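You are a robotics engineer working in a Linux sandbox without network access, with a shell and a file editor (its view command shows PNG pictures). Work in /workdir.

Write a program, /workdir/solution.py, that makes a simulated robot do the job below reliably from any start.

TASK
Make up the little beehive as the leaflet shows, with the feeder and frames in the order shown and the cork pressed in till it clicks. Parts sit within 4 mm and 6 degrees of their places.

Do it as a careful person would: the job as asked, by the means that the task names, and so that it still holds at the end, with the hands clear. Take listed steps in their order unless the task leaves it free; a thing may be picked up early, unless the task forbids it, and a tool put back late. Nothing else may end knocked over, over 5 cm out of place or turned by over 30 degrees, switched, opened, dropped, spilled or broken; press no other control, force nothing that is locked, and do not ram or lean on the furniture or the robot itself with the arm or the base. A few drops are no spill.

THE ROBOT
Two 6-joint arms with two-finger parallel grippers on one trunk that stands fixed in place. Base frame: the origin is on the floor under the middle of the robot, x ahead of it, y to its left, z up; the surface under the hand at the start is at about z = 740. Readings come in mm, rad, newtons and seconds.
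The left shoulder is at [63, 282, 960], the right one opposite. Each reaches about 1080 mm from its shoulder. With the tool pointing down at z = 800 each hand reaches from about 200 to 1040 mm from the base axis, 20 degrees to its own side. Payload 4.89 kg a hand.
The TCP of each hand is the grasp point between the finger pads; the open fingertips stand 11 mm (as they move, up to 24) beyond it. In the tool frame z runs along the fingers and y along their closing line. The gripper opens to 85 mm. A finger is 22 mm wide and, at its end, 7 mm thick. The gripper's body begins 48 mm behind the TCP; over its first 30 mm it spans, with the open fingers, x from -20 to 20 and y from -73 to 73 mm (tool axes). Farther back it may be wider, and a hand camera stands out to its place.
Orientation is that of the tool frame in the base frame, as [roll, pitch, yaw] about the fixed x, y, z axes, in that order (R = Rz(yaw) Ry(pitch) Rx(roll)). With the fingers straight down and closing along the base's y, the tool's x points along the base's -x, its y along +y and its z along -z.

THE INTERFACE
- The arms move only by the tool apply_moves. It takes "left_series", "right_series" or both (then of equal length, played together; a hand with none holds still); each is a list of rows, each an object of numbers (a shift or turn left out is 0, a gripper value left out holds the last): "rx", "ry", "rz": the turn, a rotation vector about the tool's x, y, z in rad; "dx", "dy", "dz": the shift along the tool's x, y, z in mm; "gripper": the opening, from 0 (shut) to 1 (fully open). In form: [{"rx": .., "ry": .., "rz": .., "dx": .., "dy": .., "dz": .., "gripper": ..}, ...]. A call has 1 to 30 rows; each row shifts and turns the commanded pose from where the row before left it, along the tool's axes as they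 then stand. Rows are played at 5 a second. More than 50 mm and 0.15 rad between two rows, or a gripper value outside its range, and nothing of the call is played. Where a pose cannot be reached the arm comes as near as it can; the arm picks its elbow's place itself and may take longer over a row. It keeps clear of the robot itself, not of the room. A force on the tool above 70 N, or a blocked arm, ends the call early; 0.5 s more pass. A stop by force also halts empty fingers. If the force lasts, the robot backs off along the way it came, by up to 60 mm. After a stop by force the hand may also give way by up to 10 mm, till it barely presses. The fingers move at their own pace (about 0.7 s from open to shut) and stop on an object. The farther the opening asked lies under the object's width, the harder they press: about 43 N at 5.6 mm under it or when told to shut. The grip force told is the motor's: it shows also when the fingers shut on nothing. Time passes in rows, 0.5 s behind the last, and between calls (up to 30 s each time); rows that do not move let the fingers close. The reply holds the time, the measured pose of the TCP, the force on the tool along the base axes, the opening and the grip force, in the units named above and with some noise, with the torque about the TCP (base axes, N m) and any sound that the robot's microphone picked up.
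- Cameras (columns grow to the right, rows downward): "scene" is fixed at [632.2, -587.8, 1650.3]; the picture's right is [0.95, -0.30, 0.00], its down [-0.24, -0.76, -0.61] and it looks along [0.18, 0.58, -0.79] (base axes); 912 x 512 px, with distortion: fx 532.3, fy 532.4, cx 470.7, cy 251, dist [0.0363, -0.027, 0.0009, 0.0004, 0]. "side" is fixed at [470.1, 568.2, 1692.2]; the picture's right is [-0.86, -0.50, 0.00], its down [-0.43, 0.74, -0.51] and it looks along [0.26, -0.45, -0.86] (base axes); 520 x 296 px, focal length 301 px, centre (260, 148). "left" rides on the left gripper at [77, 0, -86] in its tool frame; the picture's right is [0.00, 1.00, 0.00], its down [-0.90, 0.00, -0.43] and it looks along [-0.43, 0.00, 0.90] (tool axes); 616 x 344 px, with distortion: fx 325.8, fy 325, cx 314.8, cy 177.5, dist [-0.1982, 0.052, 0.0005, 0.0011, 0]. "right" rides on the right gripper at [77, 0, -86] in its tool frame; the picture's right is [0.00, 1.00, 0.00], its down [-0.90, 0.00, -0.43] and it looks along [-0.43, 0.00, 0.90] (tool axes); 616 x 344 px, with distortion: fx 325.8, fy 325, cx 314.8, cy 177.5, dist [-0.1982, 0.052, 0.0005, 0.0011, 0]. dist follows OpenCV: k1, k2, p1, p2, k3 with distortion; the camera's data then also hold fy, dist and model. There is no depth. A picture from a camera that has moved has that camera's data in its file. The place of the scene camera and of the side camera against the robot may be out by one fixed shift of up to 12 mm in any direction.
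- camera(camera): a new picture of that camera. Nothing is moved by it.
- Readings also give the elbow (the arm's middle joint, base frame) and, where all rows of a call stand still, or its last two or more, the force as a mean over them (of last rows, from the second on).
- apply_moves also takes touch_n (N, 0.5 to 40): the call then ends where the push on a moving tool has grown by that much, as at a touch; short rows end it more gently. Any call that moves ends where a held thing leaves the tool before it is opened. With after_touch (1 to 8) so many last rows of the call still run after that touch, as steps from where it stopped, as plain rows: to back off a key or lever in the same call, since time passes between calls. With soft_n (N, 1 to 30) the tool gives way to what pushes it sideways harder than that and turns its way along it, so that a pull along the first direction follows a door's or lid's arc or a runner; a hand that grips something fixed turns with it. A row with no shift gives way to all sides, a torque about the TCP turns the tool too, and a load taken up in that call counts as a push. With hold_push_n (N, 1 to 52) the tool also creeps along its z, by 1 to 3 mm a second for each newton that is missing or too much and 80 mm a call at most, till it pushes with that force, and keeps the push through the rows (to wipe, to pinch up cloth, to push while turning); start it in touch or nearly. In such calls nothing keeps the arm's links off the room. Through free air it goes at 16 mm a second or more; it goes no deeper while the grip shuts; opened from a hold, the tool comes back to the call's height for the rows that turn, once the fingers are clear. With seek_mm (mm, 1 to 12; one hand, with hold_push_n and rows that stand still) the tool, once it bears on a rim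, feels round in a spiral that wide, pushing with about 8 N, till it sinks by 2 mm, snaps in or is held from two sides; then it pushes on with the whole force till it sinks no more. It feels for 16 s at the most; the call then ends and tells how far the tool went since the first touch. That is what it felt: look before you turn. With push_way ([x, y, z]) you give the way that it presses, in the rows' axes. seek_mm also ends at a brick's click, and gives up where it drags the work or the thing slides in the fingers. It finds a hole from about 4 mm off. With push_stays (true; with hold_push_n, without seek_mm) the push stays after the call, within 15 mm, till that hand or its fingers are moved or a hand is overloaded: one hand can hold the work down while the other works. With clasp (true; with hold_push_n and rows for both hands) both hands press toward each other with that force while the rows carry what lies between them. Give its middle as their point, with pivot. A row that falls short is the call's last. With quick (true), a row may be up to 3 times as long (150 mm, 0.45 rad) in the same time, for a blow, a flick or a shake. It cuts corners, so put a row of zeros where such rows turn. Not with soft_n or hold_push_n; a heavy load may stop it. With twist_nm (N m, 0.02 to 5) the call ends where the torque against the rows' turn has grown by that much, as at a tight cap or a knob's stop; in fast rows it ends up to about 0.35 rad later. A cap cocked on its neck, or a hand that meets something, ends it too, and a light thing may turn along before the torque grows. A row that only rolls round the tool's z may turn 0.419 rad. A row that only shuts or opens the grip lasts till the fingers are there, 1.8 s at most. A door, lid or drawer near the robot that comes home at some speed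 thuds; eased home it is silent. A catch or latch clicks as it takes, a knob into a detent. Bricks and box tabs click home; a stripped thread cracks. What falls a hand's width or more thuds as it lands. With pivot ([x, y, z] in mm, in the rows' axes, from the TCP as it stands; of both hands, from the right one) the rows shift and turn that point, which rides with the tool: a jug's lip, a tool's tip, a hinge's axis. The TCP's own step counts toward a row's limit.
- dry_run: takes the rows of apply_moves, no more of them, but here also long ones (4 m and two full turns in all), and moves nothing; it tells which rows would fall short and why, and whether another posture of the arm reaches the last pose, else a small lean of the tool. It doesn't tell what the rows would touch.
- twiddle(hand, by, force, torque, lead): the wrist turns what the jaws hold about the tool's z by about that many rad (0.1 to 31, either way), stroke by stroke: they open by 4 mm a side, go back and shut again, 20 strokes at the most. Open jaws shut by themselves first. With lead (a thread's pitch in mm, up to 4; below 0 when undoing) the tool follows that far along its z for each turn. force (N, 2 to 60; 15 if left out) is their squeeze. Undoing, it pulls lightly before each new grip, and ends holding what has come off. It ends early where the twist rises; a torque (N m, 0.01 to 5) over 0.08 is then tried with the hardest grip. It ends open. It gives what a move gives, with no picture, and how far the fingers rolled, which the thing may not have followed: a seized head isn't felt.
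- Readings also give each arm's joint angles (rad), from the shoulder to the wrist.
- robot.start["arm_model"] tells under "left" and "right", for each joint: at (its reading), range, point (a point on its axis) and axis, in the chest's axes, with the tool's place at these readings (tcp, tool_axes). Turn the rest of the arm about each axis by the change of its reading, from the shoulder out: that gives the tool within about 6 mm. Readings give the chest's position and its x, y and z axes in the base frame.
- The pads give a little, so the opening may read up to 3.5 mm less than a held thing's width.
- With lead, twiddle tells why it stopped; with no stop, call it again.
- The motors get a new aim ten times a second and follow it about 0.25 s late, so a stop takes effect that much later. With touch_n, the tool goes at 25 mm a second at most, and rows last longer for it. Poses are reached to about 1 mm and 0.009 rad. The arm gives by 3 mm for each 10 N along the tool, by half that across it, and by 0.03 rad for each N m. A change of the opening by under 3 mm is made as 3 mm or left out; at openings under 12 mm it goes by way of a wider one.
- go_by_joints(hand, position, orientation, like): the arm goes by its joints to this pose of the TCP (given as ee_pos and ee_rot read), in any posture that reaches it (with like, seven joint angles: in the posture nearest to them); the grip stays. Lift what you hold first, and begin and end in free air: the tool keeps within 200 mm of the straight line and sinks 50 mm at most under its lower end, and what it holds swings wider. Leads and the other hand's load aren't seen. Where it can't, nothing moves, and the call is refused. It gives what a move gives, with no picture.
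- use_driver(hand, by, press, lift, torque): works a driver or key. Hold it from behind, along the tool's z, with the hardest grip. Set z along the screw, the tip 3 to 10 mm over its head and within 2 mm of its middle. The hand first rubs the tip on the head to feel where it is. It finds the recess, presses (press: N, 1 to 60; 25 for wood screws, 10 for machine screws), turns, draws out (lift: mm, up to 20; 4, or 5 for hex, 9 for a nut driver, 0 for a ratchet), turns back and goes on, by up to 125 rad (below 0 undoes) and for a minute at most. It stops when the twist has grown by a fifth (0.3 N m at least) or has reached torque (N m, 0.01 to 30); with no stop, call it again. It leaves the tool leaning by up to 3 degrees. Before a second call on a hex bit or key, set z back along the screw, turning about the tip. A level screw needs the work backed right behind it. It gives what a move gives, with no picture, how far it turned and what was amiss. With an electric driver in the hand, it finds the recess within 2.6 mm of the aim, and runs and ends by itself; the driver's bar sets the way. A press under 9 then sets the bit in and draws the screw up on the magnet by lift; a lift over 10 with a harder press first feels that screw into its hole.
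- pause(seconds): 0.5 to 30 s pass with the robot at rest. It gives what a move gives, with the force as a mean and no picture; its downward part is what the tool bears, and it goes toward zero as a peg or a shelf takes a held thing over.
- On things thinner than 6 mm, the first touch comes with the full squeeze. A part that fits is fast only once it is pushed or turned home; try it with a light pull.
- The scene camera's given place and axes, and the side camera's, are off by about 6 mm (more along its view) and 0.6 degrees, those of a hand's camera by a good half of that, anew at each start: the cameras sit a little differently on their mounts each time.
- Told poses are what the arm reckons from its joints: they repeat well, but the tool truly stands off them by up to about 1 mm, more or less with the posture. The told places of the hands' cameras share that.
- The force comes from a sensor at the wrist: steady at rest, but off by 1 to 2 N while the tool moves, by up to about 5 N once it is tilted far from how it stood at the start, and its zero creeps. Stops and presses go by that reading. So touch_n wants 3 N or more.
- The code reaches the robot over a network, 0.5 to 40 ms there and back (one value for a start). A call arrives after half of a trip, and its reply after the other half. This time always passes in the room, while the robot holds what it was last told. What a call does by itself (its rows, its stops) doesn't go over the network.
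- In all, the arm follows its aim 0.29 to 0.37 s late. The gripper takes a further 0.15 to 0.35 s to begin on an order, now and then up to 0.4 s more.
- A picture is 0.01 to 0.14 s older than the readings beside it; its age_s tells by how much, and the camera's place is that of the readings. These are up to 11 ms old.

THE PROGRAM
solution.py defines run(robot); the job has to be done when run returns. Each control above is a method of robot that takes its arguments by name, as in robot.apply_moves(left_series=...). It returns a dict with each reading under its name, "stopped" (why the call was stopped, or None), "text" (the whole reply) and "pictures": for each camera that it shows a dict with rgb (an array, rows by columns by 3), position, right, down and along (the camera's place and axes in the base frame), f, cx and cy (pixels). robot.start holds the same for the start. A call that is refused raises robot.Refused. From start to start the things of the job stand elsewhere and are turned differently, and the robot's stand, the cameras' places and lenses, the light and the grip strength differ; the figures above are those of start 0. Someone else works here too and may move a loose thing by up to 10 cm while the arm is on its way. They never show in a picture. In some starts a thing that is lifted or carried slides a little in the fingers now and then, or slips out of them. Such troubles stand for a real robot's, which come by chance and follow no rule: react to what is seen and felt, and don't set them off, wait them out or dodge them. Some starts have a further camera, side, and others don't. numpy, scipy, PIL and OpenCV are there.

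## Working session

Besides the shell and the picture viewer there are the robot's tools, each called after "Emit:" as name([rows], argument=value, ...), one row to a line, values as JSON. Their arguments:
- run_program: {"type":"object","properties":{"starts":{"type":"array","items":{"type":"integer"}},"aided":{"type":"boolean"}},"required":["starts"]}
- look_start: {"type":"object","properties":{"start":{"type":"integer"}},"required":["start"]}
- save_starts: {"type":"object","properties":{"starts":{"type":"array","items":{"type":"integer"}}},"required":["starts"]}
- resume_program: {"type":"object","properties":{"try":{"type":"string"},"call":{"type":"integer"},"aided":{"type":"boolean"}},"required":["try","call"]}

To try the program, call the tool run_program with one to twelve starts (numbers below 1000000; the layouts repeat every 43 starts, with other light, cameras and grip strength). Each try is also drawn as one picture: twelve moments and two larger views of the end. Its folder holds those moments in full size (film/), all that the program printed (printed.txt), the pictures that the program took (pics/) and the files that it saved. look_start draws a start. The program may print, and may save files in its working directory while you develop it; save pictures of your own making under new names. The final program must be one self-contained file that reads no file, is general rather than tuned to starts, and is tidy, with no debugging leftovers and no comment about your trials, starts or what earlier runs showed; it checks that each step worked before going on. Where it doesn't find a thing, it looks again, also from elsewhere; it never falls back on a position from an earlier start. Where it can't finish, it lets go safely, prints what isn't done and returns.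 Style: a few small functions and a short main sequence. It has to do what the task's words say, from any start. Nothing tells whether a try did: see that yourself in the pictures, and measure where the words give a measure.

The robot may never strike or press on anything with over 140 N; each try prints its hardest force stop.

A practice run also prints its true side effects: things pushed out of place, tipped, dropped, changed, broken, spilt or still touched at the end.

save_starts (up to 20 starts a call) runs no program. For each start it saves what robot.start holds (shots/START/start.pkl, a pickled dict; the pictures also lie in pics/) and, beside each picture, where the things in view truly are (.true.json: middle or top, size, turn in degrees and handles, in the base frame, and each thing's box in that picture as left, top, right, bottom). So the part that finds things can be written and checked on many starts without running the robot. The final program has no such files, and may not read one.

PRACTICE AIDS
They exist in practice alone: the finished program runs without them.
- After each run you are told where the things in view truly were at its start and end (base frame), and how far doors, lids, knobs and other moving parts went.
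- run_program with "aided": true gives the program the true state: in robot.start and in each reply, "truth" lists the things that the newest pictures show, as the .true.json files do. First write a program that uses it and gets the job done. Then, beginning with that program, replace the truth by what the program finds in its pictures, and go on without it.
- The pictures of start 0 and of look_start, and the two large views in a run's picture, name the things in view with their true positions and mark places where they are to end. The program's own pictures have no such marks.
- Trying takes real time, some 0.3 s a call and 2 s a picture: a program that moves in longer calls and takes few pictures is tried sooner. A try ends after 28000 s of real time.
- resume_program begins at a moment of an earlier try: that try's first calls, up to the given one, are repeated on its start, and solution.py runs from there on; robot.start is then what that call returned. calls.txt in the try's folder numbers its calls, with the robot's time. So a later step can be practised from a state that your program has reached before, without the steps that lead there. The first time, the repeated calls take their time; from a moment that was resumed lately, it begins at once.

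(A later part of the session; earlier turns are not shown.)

View /workdir/pics/b.png

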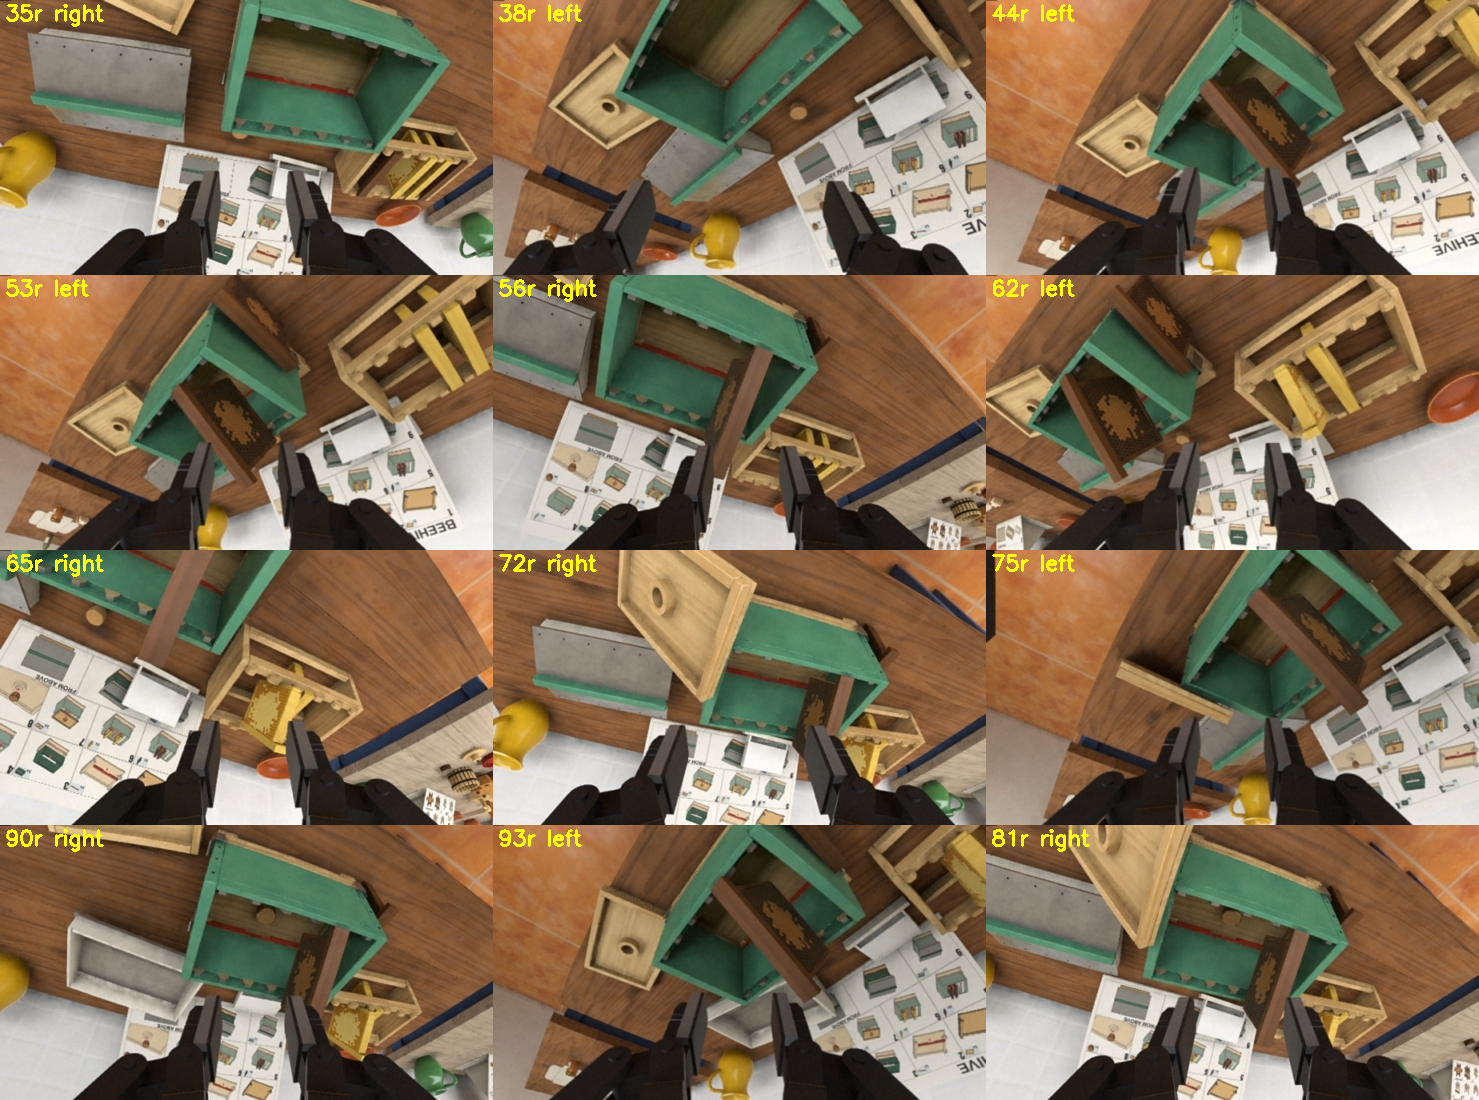

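View /workdir/pics/a.png

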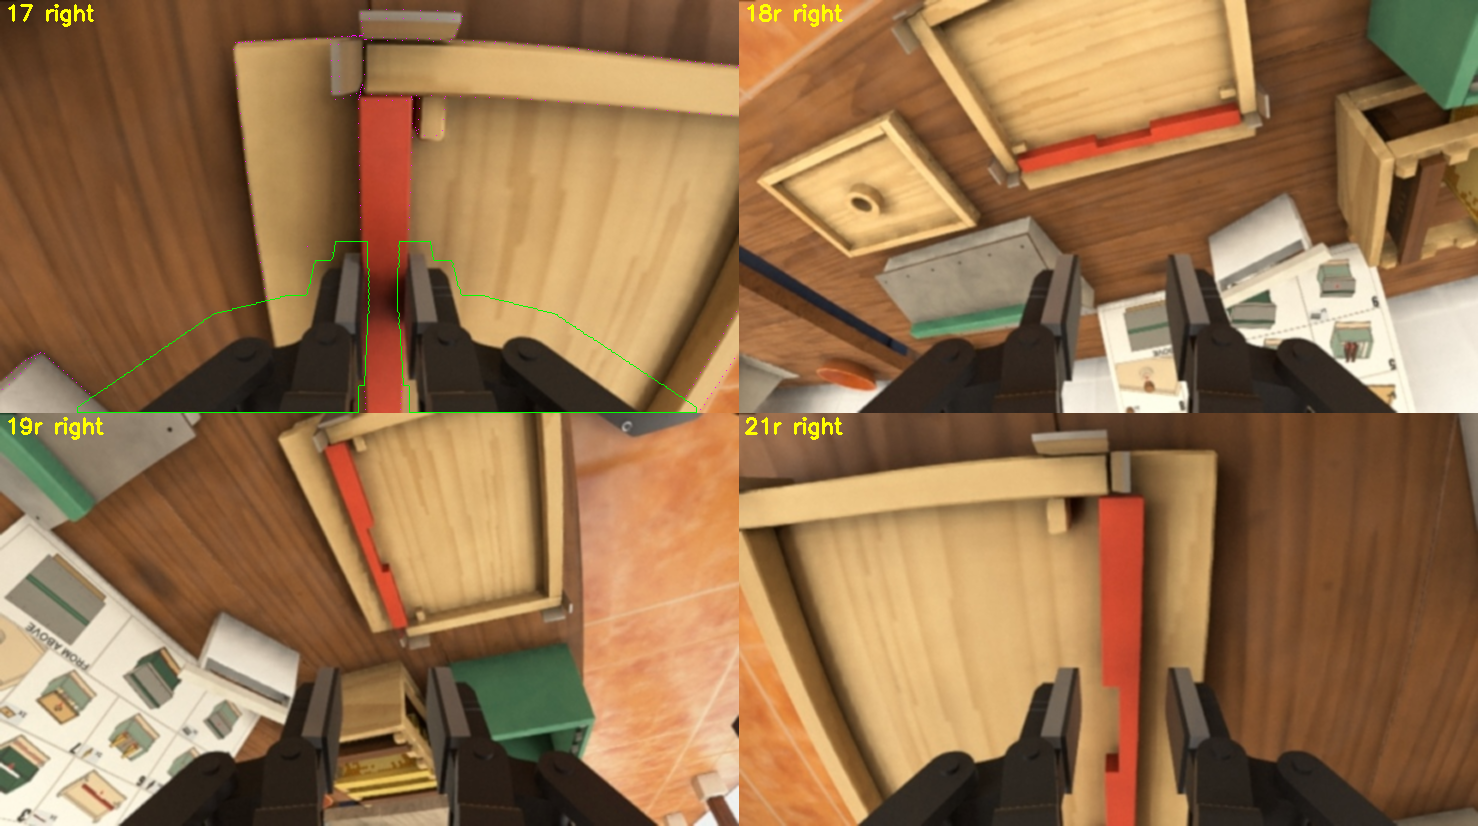

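```bash
cd /workdir && ls && wc -l src/* && cat build.py && cat src/a_geo.py src/b_parts.py src/c_steps.py
```

```text
base0.py
base1.py
build.py
cal006.pkl
cal9.pkl
calib0.py
col9.pkl
collect_tail.py
dev.py
ed.py
fit0.pkl
fit0.py
geo.py
kin0.py
leaf.pkl
lib0.py
models0.py
mont.py
mv.py
o1.txt
o2.txt
ov0.py
ov1.py
ov2.py
pics
runs
rv.py
shots
show.py
solution.py
src
start0
t1.py
t10.py
t11.py
t12.py
t13.py
t14.py
t15.py
t16.py
t17.py
t18.py
t19.py
t2.py
t20.py
t21.py
t22.py
t3.py
t4.py
t5.py
t6.py
t7.py
t8.py
t9.py
truth.py
  187 src/a_geo.py
   45 src/b_parts.py
   38 src/c_steps.py
   89 src/d_arm.py
  159 src/e_see.py
  177 src/f_fit.py
  274 src/g_plan.py
   89 src/h_hand.py
  142 src/i_bench.py
  223 src/j_job.py
   68 src/z_debug.py
   32 src/z_drop.py
 1523 total
import sys,glob
fs=sorted(glob.glob('/workdir/src/[a-y]_*.py'))+[f'/workdir/src/z_{a}.py' for a in sys.argv[1:]]
open('/workdir/solution.py','w').write(''.join(open(f).read() for f in fs))
"""Builds the little beehive of the leaflet, part by part, guided by the two hand cameras.

Every part is a small solid model. It is found by matching that model's edges and colours in
the pictures, taken by a grasp that is checked for reach and room, looked at in the hand, set
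down by touch and then checked in its place. Lengths are in mm, angles in degrees, and poses
are 4 x 4 matrices in the base frame.
"""
from contextlib import suppress
from copy import copy
from functools import cached_property, lru_cache
from itertools import islice, product
from typing import NamedTuple

import cv2
import numpy as np
from numpy.linalg import inv, norm
from scipy.spatial import ConvexHull
from scipy.spatial.transform import Rotation

TABLE = 740.0
UP = np.array([0.0, 0.0, 1.0])


# ---------------------------------------------------------------- poses and solids

def pose(p=(0, 0, 0), rx=0, ry=0, rz=0):
    T = np.eye(4)
    T[:3, :3] = Rotation.from_euler("xyz", [rx, ry, rz], degrees=True).as_matrix()
    T[:3, 3] = p
    return T


def twist(x):
    """The pose of a shift and a rotation vector (rad)."""
    T = np.eye(4)
    T[:3, :3] = cv2.Rodrigues(np.array(x[3:], float))[0]
    T[:3, 3] = x[:3]
    return T


def untwist(T):
    return np.r_[T[:3, 3], Rotation.from_matrix(T[:3, :3]).as_rotvec()]


def apply(T, points):
    return np.asarray(points, float) @ T[:3, :3].T + T[:3, 3]


def shifted(T, step):
    return twist(np.r_[step, 0, 0, 0]) @ T


def unit(v):
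    return v / (norm(v, axis=-1, keepdims=True) + 1e-12)


def angle(a, b):
    return np.degrees(np.arccos(np.clip(a @ b, -1, 1)))


def heading(v):
    return np.degrees(np.arctan2(v[1], v[0]))


def swing(a, b):
    """The least turn that takes the direction a to b."""
    return twist(np.r_[0, 0, 0, unit(np.cross(a, b)) * np.radians(angle(a, b))])


def span(s):
    return (-s, s) if np.isscalar(s) else s


def box(x, y, z):
    return np.array(list(product(span(x), span(y), span(z))), float)


def disc(radius, z, sides=24):
    turns = np.linspace(0, 2 * np.pi, sides, endpoint=False)
    return np.array([(radius * np.cos(a), radius * np.sin(a), h) for a in turns for h in z])


def ring(inner, outer, z):
    rims = [disc(radius, z).reshape(24, 2, 3) for radius in (inner, outer)]
    return [np.vstack([*rims[0][[k - 2, k]], *rims[1][[k - 2, k - 1, k]]]) for k in range(0, 24, 2)]


def along_x(x, outline):
    return np.array([(end, y, z) for end in span(x) for y, z in outline], float)


def along_y(y, outline):
    return along_x(y, outline)[:, [1, 0, 2]]


def mirror(axis, *solids):
    return [*solids, *(s * np.where(np.arange(3) == axis, -1, 1) for s in solids)]


def hull_edges(corners, hull):
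    """Points along a convex solid's edges, each with its direction and its two face normals."""
    for i, neighbours in enumerate(hull.neighbors):
        for j in neighbours[neighbours > i]:
            n, m = hull.equations[[i, j], :3]
            if n @ m < 0.999:
                a, b = corners[np.intersect1d(hull.simplices[i], hull.simplices[j])]
                count = int(norm(b - a) / 4) + 1
                for t in (np.arange(count) + 0.5) / count:
                    yield a + (b - a) * t, unit(b - a), n, m


def hull_skin(corners, hull):
    """Points spread over a convex solid's faces, each with its normal."""
    for (a, b, c), plane in zip(corners[hull.simplices], hull.equations):
        for k in range(int(norm(np.cross(b - a, c - a)) / 130) + 1):
            s, t = (0.33 + 0.7549 * k) % 1, (0.33 + 0.5698 * k) % 1
            s, t = (s, t) if s + t < 1 else (1 - s, 1 - t)
            yield a + s * (b - a) + t * (c - a), plane[:3]


class Shape:
    """A union of convex solids, given as lists of corner arrays under their colours."""

    def __init__(self, **solids):
        self.solids = solids
        planes, edges, skin, colours = [], [], [], []
        for colour, group in solids.items():
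            for corners in group:
                hull = ConvexHull(corners)
                planes.append(np.unique(hull.equations.round(4), axis=0))
                edges += hull_edges(corners, hull)
                skin += hull_skin(corners, hull)
                colours += [colour] * (len(skin) - len(colours))
        self.first = np.cumsum([0] + [len(p) for p in planes[:-1]])
        self.planes = np.vstack(planes)
        edges, skin = np.array(edges), np.array(skin)
        p, _, n, m = edges.transpose(1, 0, 2)
        outer = np.ones(len(edges), bool)
        for a, b in ((n, m), (m, n)):
            past = unit(b - a * np.sum(a * b, 1, keepdims=True))
            outer &= (self.distance(p + 0.4 * a) > 0.2) & (self.distance(p + 0.4 * past - 0.1 * a) > 0)
        bare = self.distance(skin[:, 0] + 0.4 * skin[:, 1]) > 0.2
        self.edges, self.skin, self.colours = edges[outer], skin[bare], np.array(colours)[bare]
        every = [corners for group in solids.values() for corners in group]
        self.points = np.vstack([self.edges[:, 0], self.skin[::3, 0], *(corners.mean(0) for corners in every)])
        self.corners = np.vstack(every)
        self.low, self.high = self.corners.min(0), self.corners.max(0)
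        self.middle = (self.low + self.high) / 2
        self.radius = norm(self.corners - self.middle, axis=1).max()

    def shade_below(self, height):
        """Leaves out the colours under this height, which lie in shadow."""
        lit = self.skin[:, 0, 2] > height
        self.skin, self.colours = self.skin[lit], self.colours[lit]

    def distance(self, points):
        """How far at least each point lies outside the shape; negative inside."""
        heights = self.planes[:, :3] @ points.T + self.planes[:, 3:]
        return np.maximum.reduceat(heights, self.first).min(0)

    def nearest(self, points, most):
        """The least distance of the points, if it is under the given one."""
        points = points[(np.maximum(self.low - points, points - self.high) < max(most, 0)).all(1)]
        return self.distance(points).min(initial=most)

    def hides(self, eye, points):
        """Which of the points the shape hides from the eye."""
        rates = self.planes[:, :3] @ (points - eye).T
        hits = -(self.planes[:, :3] @ eye + self.planes[:, 3])[:, None] / np.where(rates == 0, 1e-9, rates)
        enter = np.maximum.reduceat(np.where(rates < 0, hits, 0), self.first)
        leave = np.minimum.reduceat(np.where(rates >= 0, hits, 9), self.first)
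        mm = 1 / norm(points - eye, axis=1)
        return ((enter < leave - 0.3 * mm) & (enter < 1 - mm)).any(0)

    def seen_edges(self, eye):
        p, _, n, m = self.edges.transpose(1, 0, 2)
        a, b = np.sum(n * (eye - p), 1) > 0, np.sum(m * (eye - p), 1) > 0
        edges = self.edges[(a != b) | (a & b & (np.sum(n * m, 1) < 0.8))]
        return edges[~self.hides(eye, edges[:, 0])]

    def seen_skin(self, eye, up):
        """The points of the upper faces that the eye sees, and their colours."""
        points, normals = self.skin.transpose(1, 0, 2)
        facing = np.flatnonzero((np.sum(normals * unit(eye - points), 1) > 0.3) & (normals @ up > 0.5))
        facing = facing[::len(facing) // 300 + 1]
        seen = facing[~self.hides(eye, points[facing])]
        return points[seen], self.colours[seen]


# ---------------------------------------------------------------- the parts
# The hive's x runs along its long side and its entrance faces -y. A frame's origin is the
# middle of its top; that of every other part is the middle of its underside.

def guide(d, foot):
    """The outlines of a flared corner guide that stands d from the floor's middle."""
    return ([(d, foot), (d + 2, foot), (d + 2, 42), (d, 42)],
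            [(d, 42), (d + 2, 42), (d + 5.8, 52), (d + 4, 52)])


def teeth(pitch, y, foot, half, top):
    outline = [(-half, foot), (half, foot), (half, foot + 4.5), (half - 3, top), (3 - half, top), (-half, foot + 4.5)]
    return mirror(1, *(along_y(y, outline) + (pitch * k, 0, 0) for k in np.arange(-2.5, 3)))


def frame(colour):
    return Shape(**{colour: [box(10, 74, (-10, 0))], "comb": [box(9, 60, (-96, -10))]})


FLOOR = Shape(
    pine=[box(117, (-122, 82), (13, 23)), box(103, (68, 82), (23, 39)),
          *mirror(0, box((103, 117), 82, (23, 39)), box((91, 103), (-67, -60), (23, 34)),
                  box((101, 117), (-122, 82), (0, 13)))],
    steel=mirror(0, *mirror(1, *(along_y((60, 82), o) for o in guide(118, 15)),
                            *(along_x((104, 118), o) for o in guide(83, 23)))))
BAR = Shape(red=[box(102, 7, (6, 15.5)), *mirror(0, box((25, 102), 7, (0, 6)))])
BODY = Shape(
    green=[*mirror(0, box((103, 117), 82, (0, 115))),
           *mirror(1, box(103, (68, 82), (0, 102)), box(103, (75, 82), (102, 115)))],
    steel=teeth(38, (68, 75), 102, 7.5, 111))
FEEDER = Shape(white=[box(10, 74, (-10, 0)), box(11, 57.5, (-94.5, -26)), *mirror(1, box(10, (53, 57.5), (-26, -10)))])
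BROOD, HONEY = frame("brown"), frame("yellow")
FRAMES = FEEDER, BROOD, HONEY
CROWN = Shape(pine=[box(117, 82, (0, 6)), *ring(12.6, 22, (6, 23)), *mirror(0, box((105, 117), 82, (6, 20))),
                    *mirror(1, box(105, (70, 82), (6, 20)))])
CORK = Shape(cork=[np.vstack([disc(9.5, [0]), disc(11.8, (3, 12.3))]), np.vstack([disc(15.9, (12.3, 25)), disc(13.8, [26.5])])])
ROOF = Shape(
    grey=[*mirror(0, along_x((122, 128), [(-93.5, 0), (93.5, 0), (93.5, 34.5), (0, 64), (-93.5, 34.5)])),
          *mirror(1, box(122, (87.5, 93.5), (0, 34.5)), along_x(134, [(0, 64), (0, 68), (100, 36.5), (100, 32.5)]))],
    green=[box(134, 9, (64, 83))])
HOLDER = Shape(pine=[*mirror(0, box((116, 128), 82, (0, 98))), *mirror(1, box(116, (66, 82), (80, 98))),
                     *teeth(44, (65, 76), 98, 10.2, 106.5)])
LEAFLET = Shape(white=[along_x(210, [(0, 0), (188, 264), (193, 260), (193, 0)])])


# ---------------------------------------------------------------- the leaflet's steps

class Step(NamedTuple):
    """A part and its place on an earlier part. From the entry height on, it fits closely."""
    name: str
    shape: Shape
    base: Shape
    place: tuple
    entry: float

    @property
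    def wide(self):
        """Whether the part hides the hive from the hand that holds it."""
        return self.shape in (BODY, CROWN, ROOF)

    def goals(self, hive):
        return [hive.pose @ hive.seats[self.base] @ pose(self.place, rz=turn)
                for turn in range(0, 360, 30 if self.shape is CORK else 180)]

    def nearest(self, hive, part):
        return min(self.goals(hive), key=lambda goal: norm(goal - part.pose))

    def miss(self, hive, part):
        return misfit(self.shape, part.pose, self.nearest(hive, part))


STEPS = [Step("entrance bar", BAR, FLOOR, (0, -75.5, 23), 16),
         Step("body", BODY, FLOOR, (0, 0, 39), 13),
         Step("feeder", FEEDER, BODY, (-76, 0, 112.3), 13),
         Step("brood frame", BROOD, BODY, (0, 0, 112.3), 13),
         Step("brood frame", BROOD, BODY, (38, 0, 112.3), 13),
         Step("honey frame", HONEY, BODY, (-38, 0, 112.3), 13),
         Step("honey frame", HONEY, BODY, (76, 0, 112.3), 13),
         Step("crown board", CROWN, BODY, (0, 0, 115), 4),
         Step("cork", CORK, CROWN, (0, 0, 11), 12),
         Step("roof", ROOF, BODY, (0, 0, 107), 46)]
```

```bash
cd /workdir && cat src/d_arm.py src/e_see.py
```

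```text
# ---------------------------------------------------------------- the arms

SIDE = {"left": 1, "right": -1}
DOWN = pose(ry=180)
PADS = pose((0, 0, 15))
CAMERA, SIGHT = np.array([77.0, 0.0, -86.0]), np.array([-0.24, 0, 0.97])
UPPER_ARM, FOREARM = 425.0, 392.0


def arm_base(hand):
    return np.array([60.0, 420.0 * SIDE[hand], 960.0])


def fingertip(opening):
    """How far the fingertips stand beyond the TCP."""
    return np.sqrt(57.15 ** 2 - (opening / 2 - 5.2) ** 2) - 32.7


@lru_cache(maxsize=None)
def gripper(opening):
    h, tip = opening / 2, fingertip(opening)
    knee = -70 - 0.2 * opening
    links = [(h + 2, tip - 38), (h + 16, tip - 38), (h + 32, tip - 46), (69, knee + 3), (66, knee - 8), (6, -80)]
    return Shape(black=[
        *mirror(1, box(11, (h, h + 7.5), (tip - 38, tip)), box(7.5, (h + 7.5, h + 14), (tip - 38, tip - 6.5)),
                along_x(18, links)),
        box(20, 40, (-100, -48)), disc(39, (-170, -98), 8), box((-56, -30), 18, (-122, -82)),
        box((38, 99), 17, (-126, -88))])


class Posture:
    """The arm's stand for a tool pose: its spare reach, wrist roll and link places."""

    def __init__(self, hand, T):
        base, z = arm_base(hand), T[:3, 2]
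        hub = T[:3, 3] - 242 * z
        away = hub - base
        self.bearing = heading(away) + SIDE[hand] * np.degrees(np.arcsin(min(1, 134 / norm(away[:2]))))
        self.ahead = np.array([np.cos(np.radians(self.bearing)), np.sin(np.radians(self.bearing)), 0])
        across = np.array([-self.ahead[1], self.ahead[0], 0])
        out = unit(np.cross(z, across))
        wrist = hub - 100 * out
        end = wrist + 134 * SIDE[hand] * across
        stretch = norm(end - base)
        self.spare = UPPER_ARM + FOREARM - stretch
        self.roll = heading([-T[:3, 0] @ out, T[:3, 1] @ out])
        self.fine = self.spare > 4 and stretch > 230 and abs(self.roll) < 169 and abs(z @ across) < 0.9
        line = (end - base) / stretch
        along = min(UPPER_ARM, (stretch ** 2 + UPPER_ARM ** 2 - FOREARM ** 2) / (2 * stretch))
        elbow = base + along * line + np.sqrt(UPPER_ARM ** 2 - along ** 2) * np.cross(line, across)
        self.links = np.vstack([np.linspace(hub + 60 * z, hub - 25 * z, 3), np.linspace(hub, wrist - 25 * out, 4),
                                np.linspace(wrist, end, 4), np.linspace(end, elbow, 10)])


def tool_pose(p, yaw, z=-UP):
    return shifted(swing(-UP, z) @ pose(rz=yaw) @ DOWN, p)


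def view_pose(target, distance, bearing, slant):
    """The tool pose from which the hand's camera sees the target, clear of the fingers."""
    line, T = apply(pose(ry=-slant, rz=bearing), -UP), tool_pose((0, 0, 0), bearing)
    T = swing(apply(T, unit(SIGHT)), line) @ T
    return shifted(T, target - distance * line - apply(T, CAMERA))


def tool_yaw(hand, T):
    """The tool's yaw, in the turn that the wrist's roll allows."""
    posture = Posture(hand, T)
    near = posture.bearing - posture.roll
    yaw = heading((inv(swing(-UP, T[:3, 2])) @ T @ DOWN)[:2, 0])
    return near + (yaw - near + 180) % 360 - 180


def between(hand, A, B, step=32, about=(0, 0, 0)):
    """The poses that lead smoothly from A to B, one a row. The tool's point about goes straight."""
    a, b, p, q = tool_yaw(hand, A), tool_yaw(hand, B), apply(A, about), apply(B, about)
    turn = abs(b - a) + angle(A[:3, 2], B[:3, 2])
    count = int(max((norm(q - p) + np.radians(turn) * norm(about)) / step, turn / min(5.5, step / 3))) + 1
    shares = np.arange(1, count + 1) / count
    shares -= 0.4 * np.sin(2 * np.pi * shares) / (2 * np.pi)
    return [tool_pose((1 - t) * p + t * q, (1 - t) * a + t * b, unit((1 - t) * A[:3, 2] + t * B[:3, 2])) @ pose(np.negative(about))
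            for t in shares]


def through(hand, stops, step=32, load=None):
    about = apply(inv(load.hold), load.shape.middle) if load else (0, 0, 0)
    return [T for A, B in zip(stops, stops[1:]) for T in between(hand, A, B, step, about)]


# ---------------------------------------------------------------- pictures

# Each colour as log red and log blue over green, how far these stray, and its range of log green.
COLOURS = {"pine": (0.18, -0.32, 0.05, 4.95, 6), "steel": (0.08, -0.12, 0.12, 4, 6), "red": (0.78, -0.26, 0.15, 4, 6),
           "green": (-0.33, -0.22, 0.12, 4, 6), "white": (0.05, -0.07, 0.06, 4.9, 6), "grey": (0.05, -0.07, 0.06, 4.6, 6),
           "brown": (0.34, -0.34, 0.05, 4.45, 4.9), "yellow": (0.15, -0.6, 0.08, 4.9, 6), "cork": (0.27, -0.38, 0.04, 4.85, 6),
           "comb": (0.22, -0.4, 0.15, 3, 6)}


def tint(shades):
    return shades - shades[..., 1:2]


def likeness(shades, colour, doubt):
    """From 0 to 1: how much these log colours look like the named one."""
    red, blue, stray, dark, bright = COLOURS[colour]
    off = np.sum((tint(shades) - np.float32([red, 0, blue])) ** 2, -1) / (stray ** 2 + doubt ** 2)
    return np.exp(-0.5 * (off + ((shades[..., 1] - shades[..., 1].clip(dark, bright)) / 0.2) ** 2))


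def clearness(contrast):
    return np.clip((contrast - 0.05) / 0.15, 0, 1) * (0.6 + np.minimum(contrast, 0.4))


def sample(image, pixels):
    pixels = pixels.astype(np.float32)
    return cv2.remap(image, pixels[..., 0], pixels[..., 1], cv2.INTER_LINEAR, borderValue=0)


class Thing:
    """A part or an obstacle, and where it is believed to be. While it is held, hold is the tool's pose in its frame."""

    def __init__(self, name, shape, T=None):
        self.name, self.shape, self.pose = name, shape, T
        self.leeway, self.hold, self.failed = LEVEL, None, []

    @property
    def middle(self):
        return apply(self.pose, self.shape.middle)

    @property
    def pivot(self):
        """The frame in which the thing's leeway is given: at its middle, or between the pads with z downward."""
        if self.hold is None:
            return pose(self.middle)
        pads = self.pose @ self.hold @ PADS
        return pads @ pose(ry=heading(-pads[2, 2::-2]))

    def nudge(self, x):
        self.pose = self.pivot @ twist(x) @ inv(self.pivot) @ self.pose

    def hides(self, eye, points):
        rays, to = unit(points - eye), self.middle - eye
        near = (to @ to - np.maximum(rays @ to, 0) ** 2) < self.shape.radius ** 2
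        if near.any():
            back = inv(self.pose)
            near[near] = self.shape.hides(apply(back, eye), apply(back, points[near]))
        return near


class Lens:
    """What has been learnt about a hand camera: its error on the mount and its colour cast."""

    def __init__(self):
        self.mount, self.leeway, self.cast, self.doubt = np.eye(4), MOUNT, np.zeros(3, np.float32), 0.07

    @property
    def learnt(self):
        return self.doubt < 0.07

    def nudge(self, x):
        self.mount = self.mount @ twist(x)


class View:
    """One picture of a hand camera, with the fingers masked out."""

    def __init__(self, picture, lens, tool, opening):
        self.lens, self.tool, self.told = lens, tool, np.eye(4)
        axes = np.array([picture["right"], picture["down"], picture["along"]]).T
        self.told[:3, :3], self.told[:3, 3] = Rotation.from_matrix(axes).as_matrix(), picture["position"]
        self.focal = np.array([picture["f"], picture.get("fy", picture["f"])])
        self.centre = np.array([picture["cx"], picture["cy"]]) - 0.5
        self.distortion = picture.get("dist", np.zeros(5))
        self.image = np.log(cv2.GaussianBlur(picture["rgb"].astype(np.float32), (0, 0), 0.6) + 25)
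        fingers = np.zeros(self.image.shape[:2], np.uint8)
        for solid in gripper(round(opening)).solids["black"][:6]:
            cv2.fillConvexPoly(fingers, cv2.convexHull(self.project(apply(tool, solid)).astype(np.int32)), 1)
        self.free = 1 - cv2.dilate(fingers, np.ones((9, 9))).astype(np.float32)

    @property
    def pose(self):
        return self.told @ self.lens.mount

    def project(self, points):
        q = apply(inv(self.pose), points)
        x, y = (q[..., i] / np.maximum(q[..., 2], 1) for i in (0, 1))
        k1, k2, p1, p2, k3 = self.distortion
        r = np.minimum(x * x + y * y, 3)
        bulge = 1 + r * (k1 + r * (k2 + r * k3))
        return self.centre + self.focal * np.stack([x * bulge + 2 * p1 * x * y + p2 * (r + 2 * x * x),
                                                    y * bulge + 2 * p2 * x * y + p1 * (r + 2 * y * y)], -1)

    def shows(self, points, others):
        """The indices of the points that lie in the picture and behind none of the other things."""
        seen = np.flatnonzero(sample(self.free, self.project(points)[None])[0] > 0.99) if len(points) else []
        for other in others:
            if len(seen):
                seen = seen[~other.hides(self.pose[:3, 3], points[seen])]
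        return seen

    def skin(self, thing, others):
        """The log colours that the picture has on the thing, and the colours due there."""
        points, colours = thing.shape.seen_skin(apply(inv(thing.pose), self.pose[:3, 3]), thing.pose[2, :3])
        points = apply(thing.pose, points)
        seen = self.shows(points, others)
        if not len(seen):
            return np.zeros((0, 3)), colours[:0]
        return sample(self.image, self.project(points[seen])[None])[0] - self.lens.cast, colours[seen]


class Edges:
    """A thing's edge points in one view, with the picture's contrast along their normals."""

    def __init__(self, view, thing, others, reach):
        edges = thing.shape.seen_edges(apply(inv(thing.pose), view.pose[:3, 3]))
        edges = edges[view.shows(apply(thing.pose, edges[:, 0]), others)]
        self.view, self.thing, self.reach, self.count = view, thing, reach, len(edges)
        if not self.count:
            return
        points = apply(thing.pose, edges[:, 0])
        pixels = view.project(points)
        along = unit(view.project(apply(thing.pose, edges[:, 0] + edges[:, 1])) - pixels)
        normal = along[:, ::-1] * (1, -1)
        self.steps = np.arange(-reach - 1, reach + 1.1, 0.5)
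        line = pixels[:, None] + normal[:, None] * self.steps[:, None]
        light = np.exp(sum(sample(view.image, line + k * along[:, None]) for k in (-1.5, 0, 1.5)) / 3)
        free, brightest = sample(view.free, line) > 0.99, cv2.dilate(light, np.ones((1, 11)))[:, 2:-2]
        self.contrast = 1.2 * norm((light[:, 4:] - light[:, :-4]) / brightest, axis=2) * (free[:, 4:] & free[:, :-4])
        self.steps = self.steps[2:-2]
        pull = np.stack([np.sum(normal * (view.project(points + 0.1 * e) - pixels), 1) for e in np.eye(3)], 1) / 0.1
        self.by_thing = self.rates(thing.pivot, points, pull)
        self.by_mount = -self.rates(view.pose, points, pull)

    @staticmethod
    def rates(frame, points, pull):
        """How many pixels each edge point moves for a twist in the frame."""
        pull = pull @ frame[:3, :3]
        return np.c_[pull, np.cross(apply(inv(frame), points), pull)]

    def peaks(self):
        """How far off each point the likeliest edge lies, and how clear that edge is."""
        a, b, c = self.contrast[:, :-2], self.contrast[:, 1:-1], self.contrast[:, 2:]
        offsets = self.steps[1:-1] + 0.25 * np.clip((a - c) / (a - 2 * b + c - 1e-6), -1, 1)
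        clear = clearness(b) * (b >= a) * (b > c) * (a * c > 0)
        best = np.arange(self.count), (clear * np.exp(-(offsets / self.reach) ** 2)).argmax(1)
        return offsets[best], clear[best]
```

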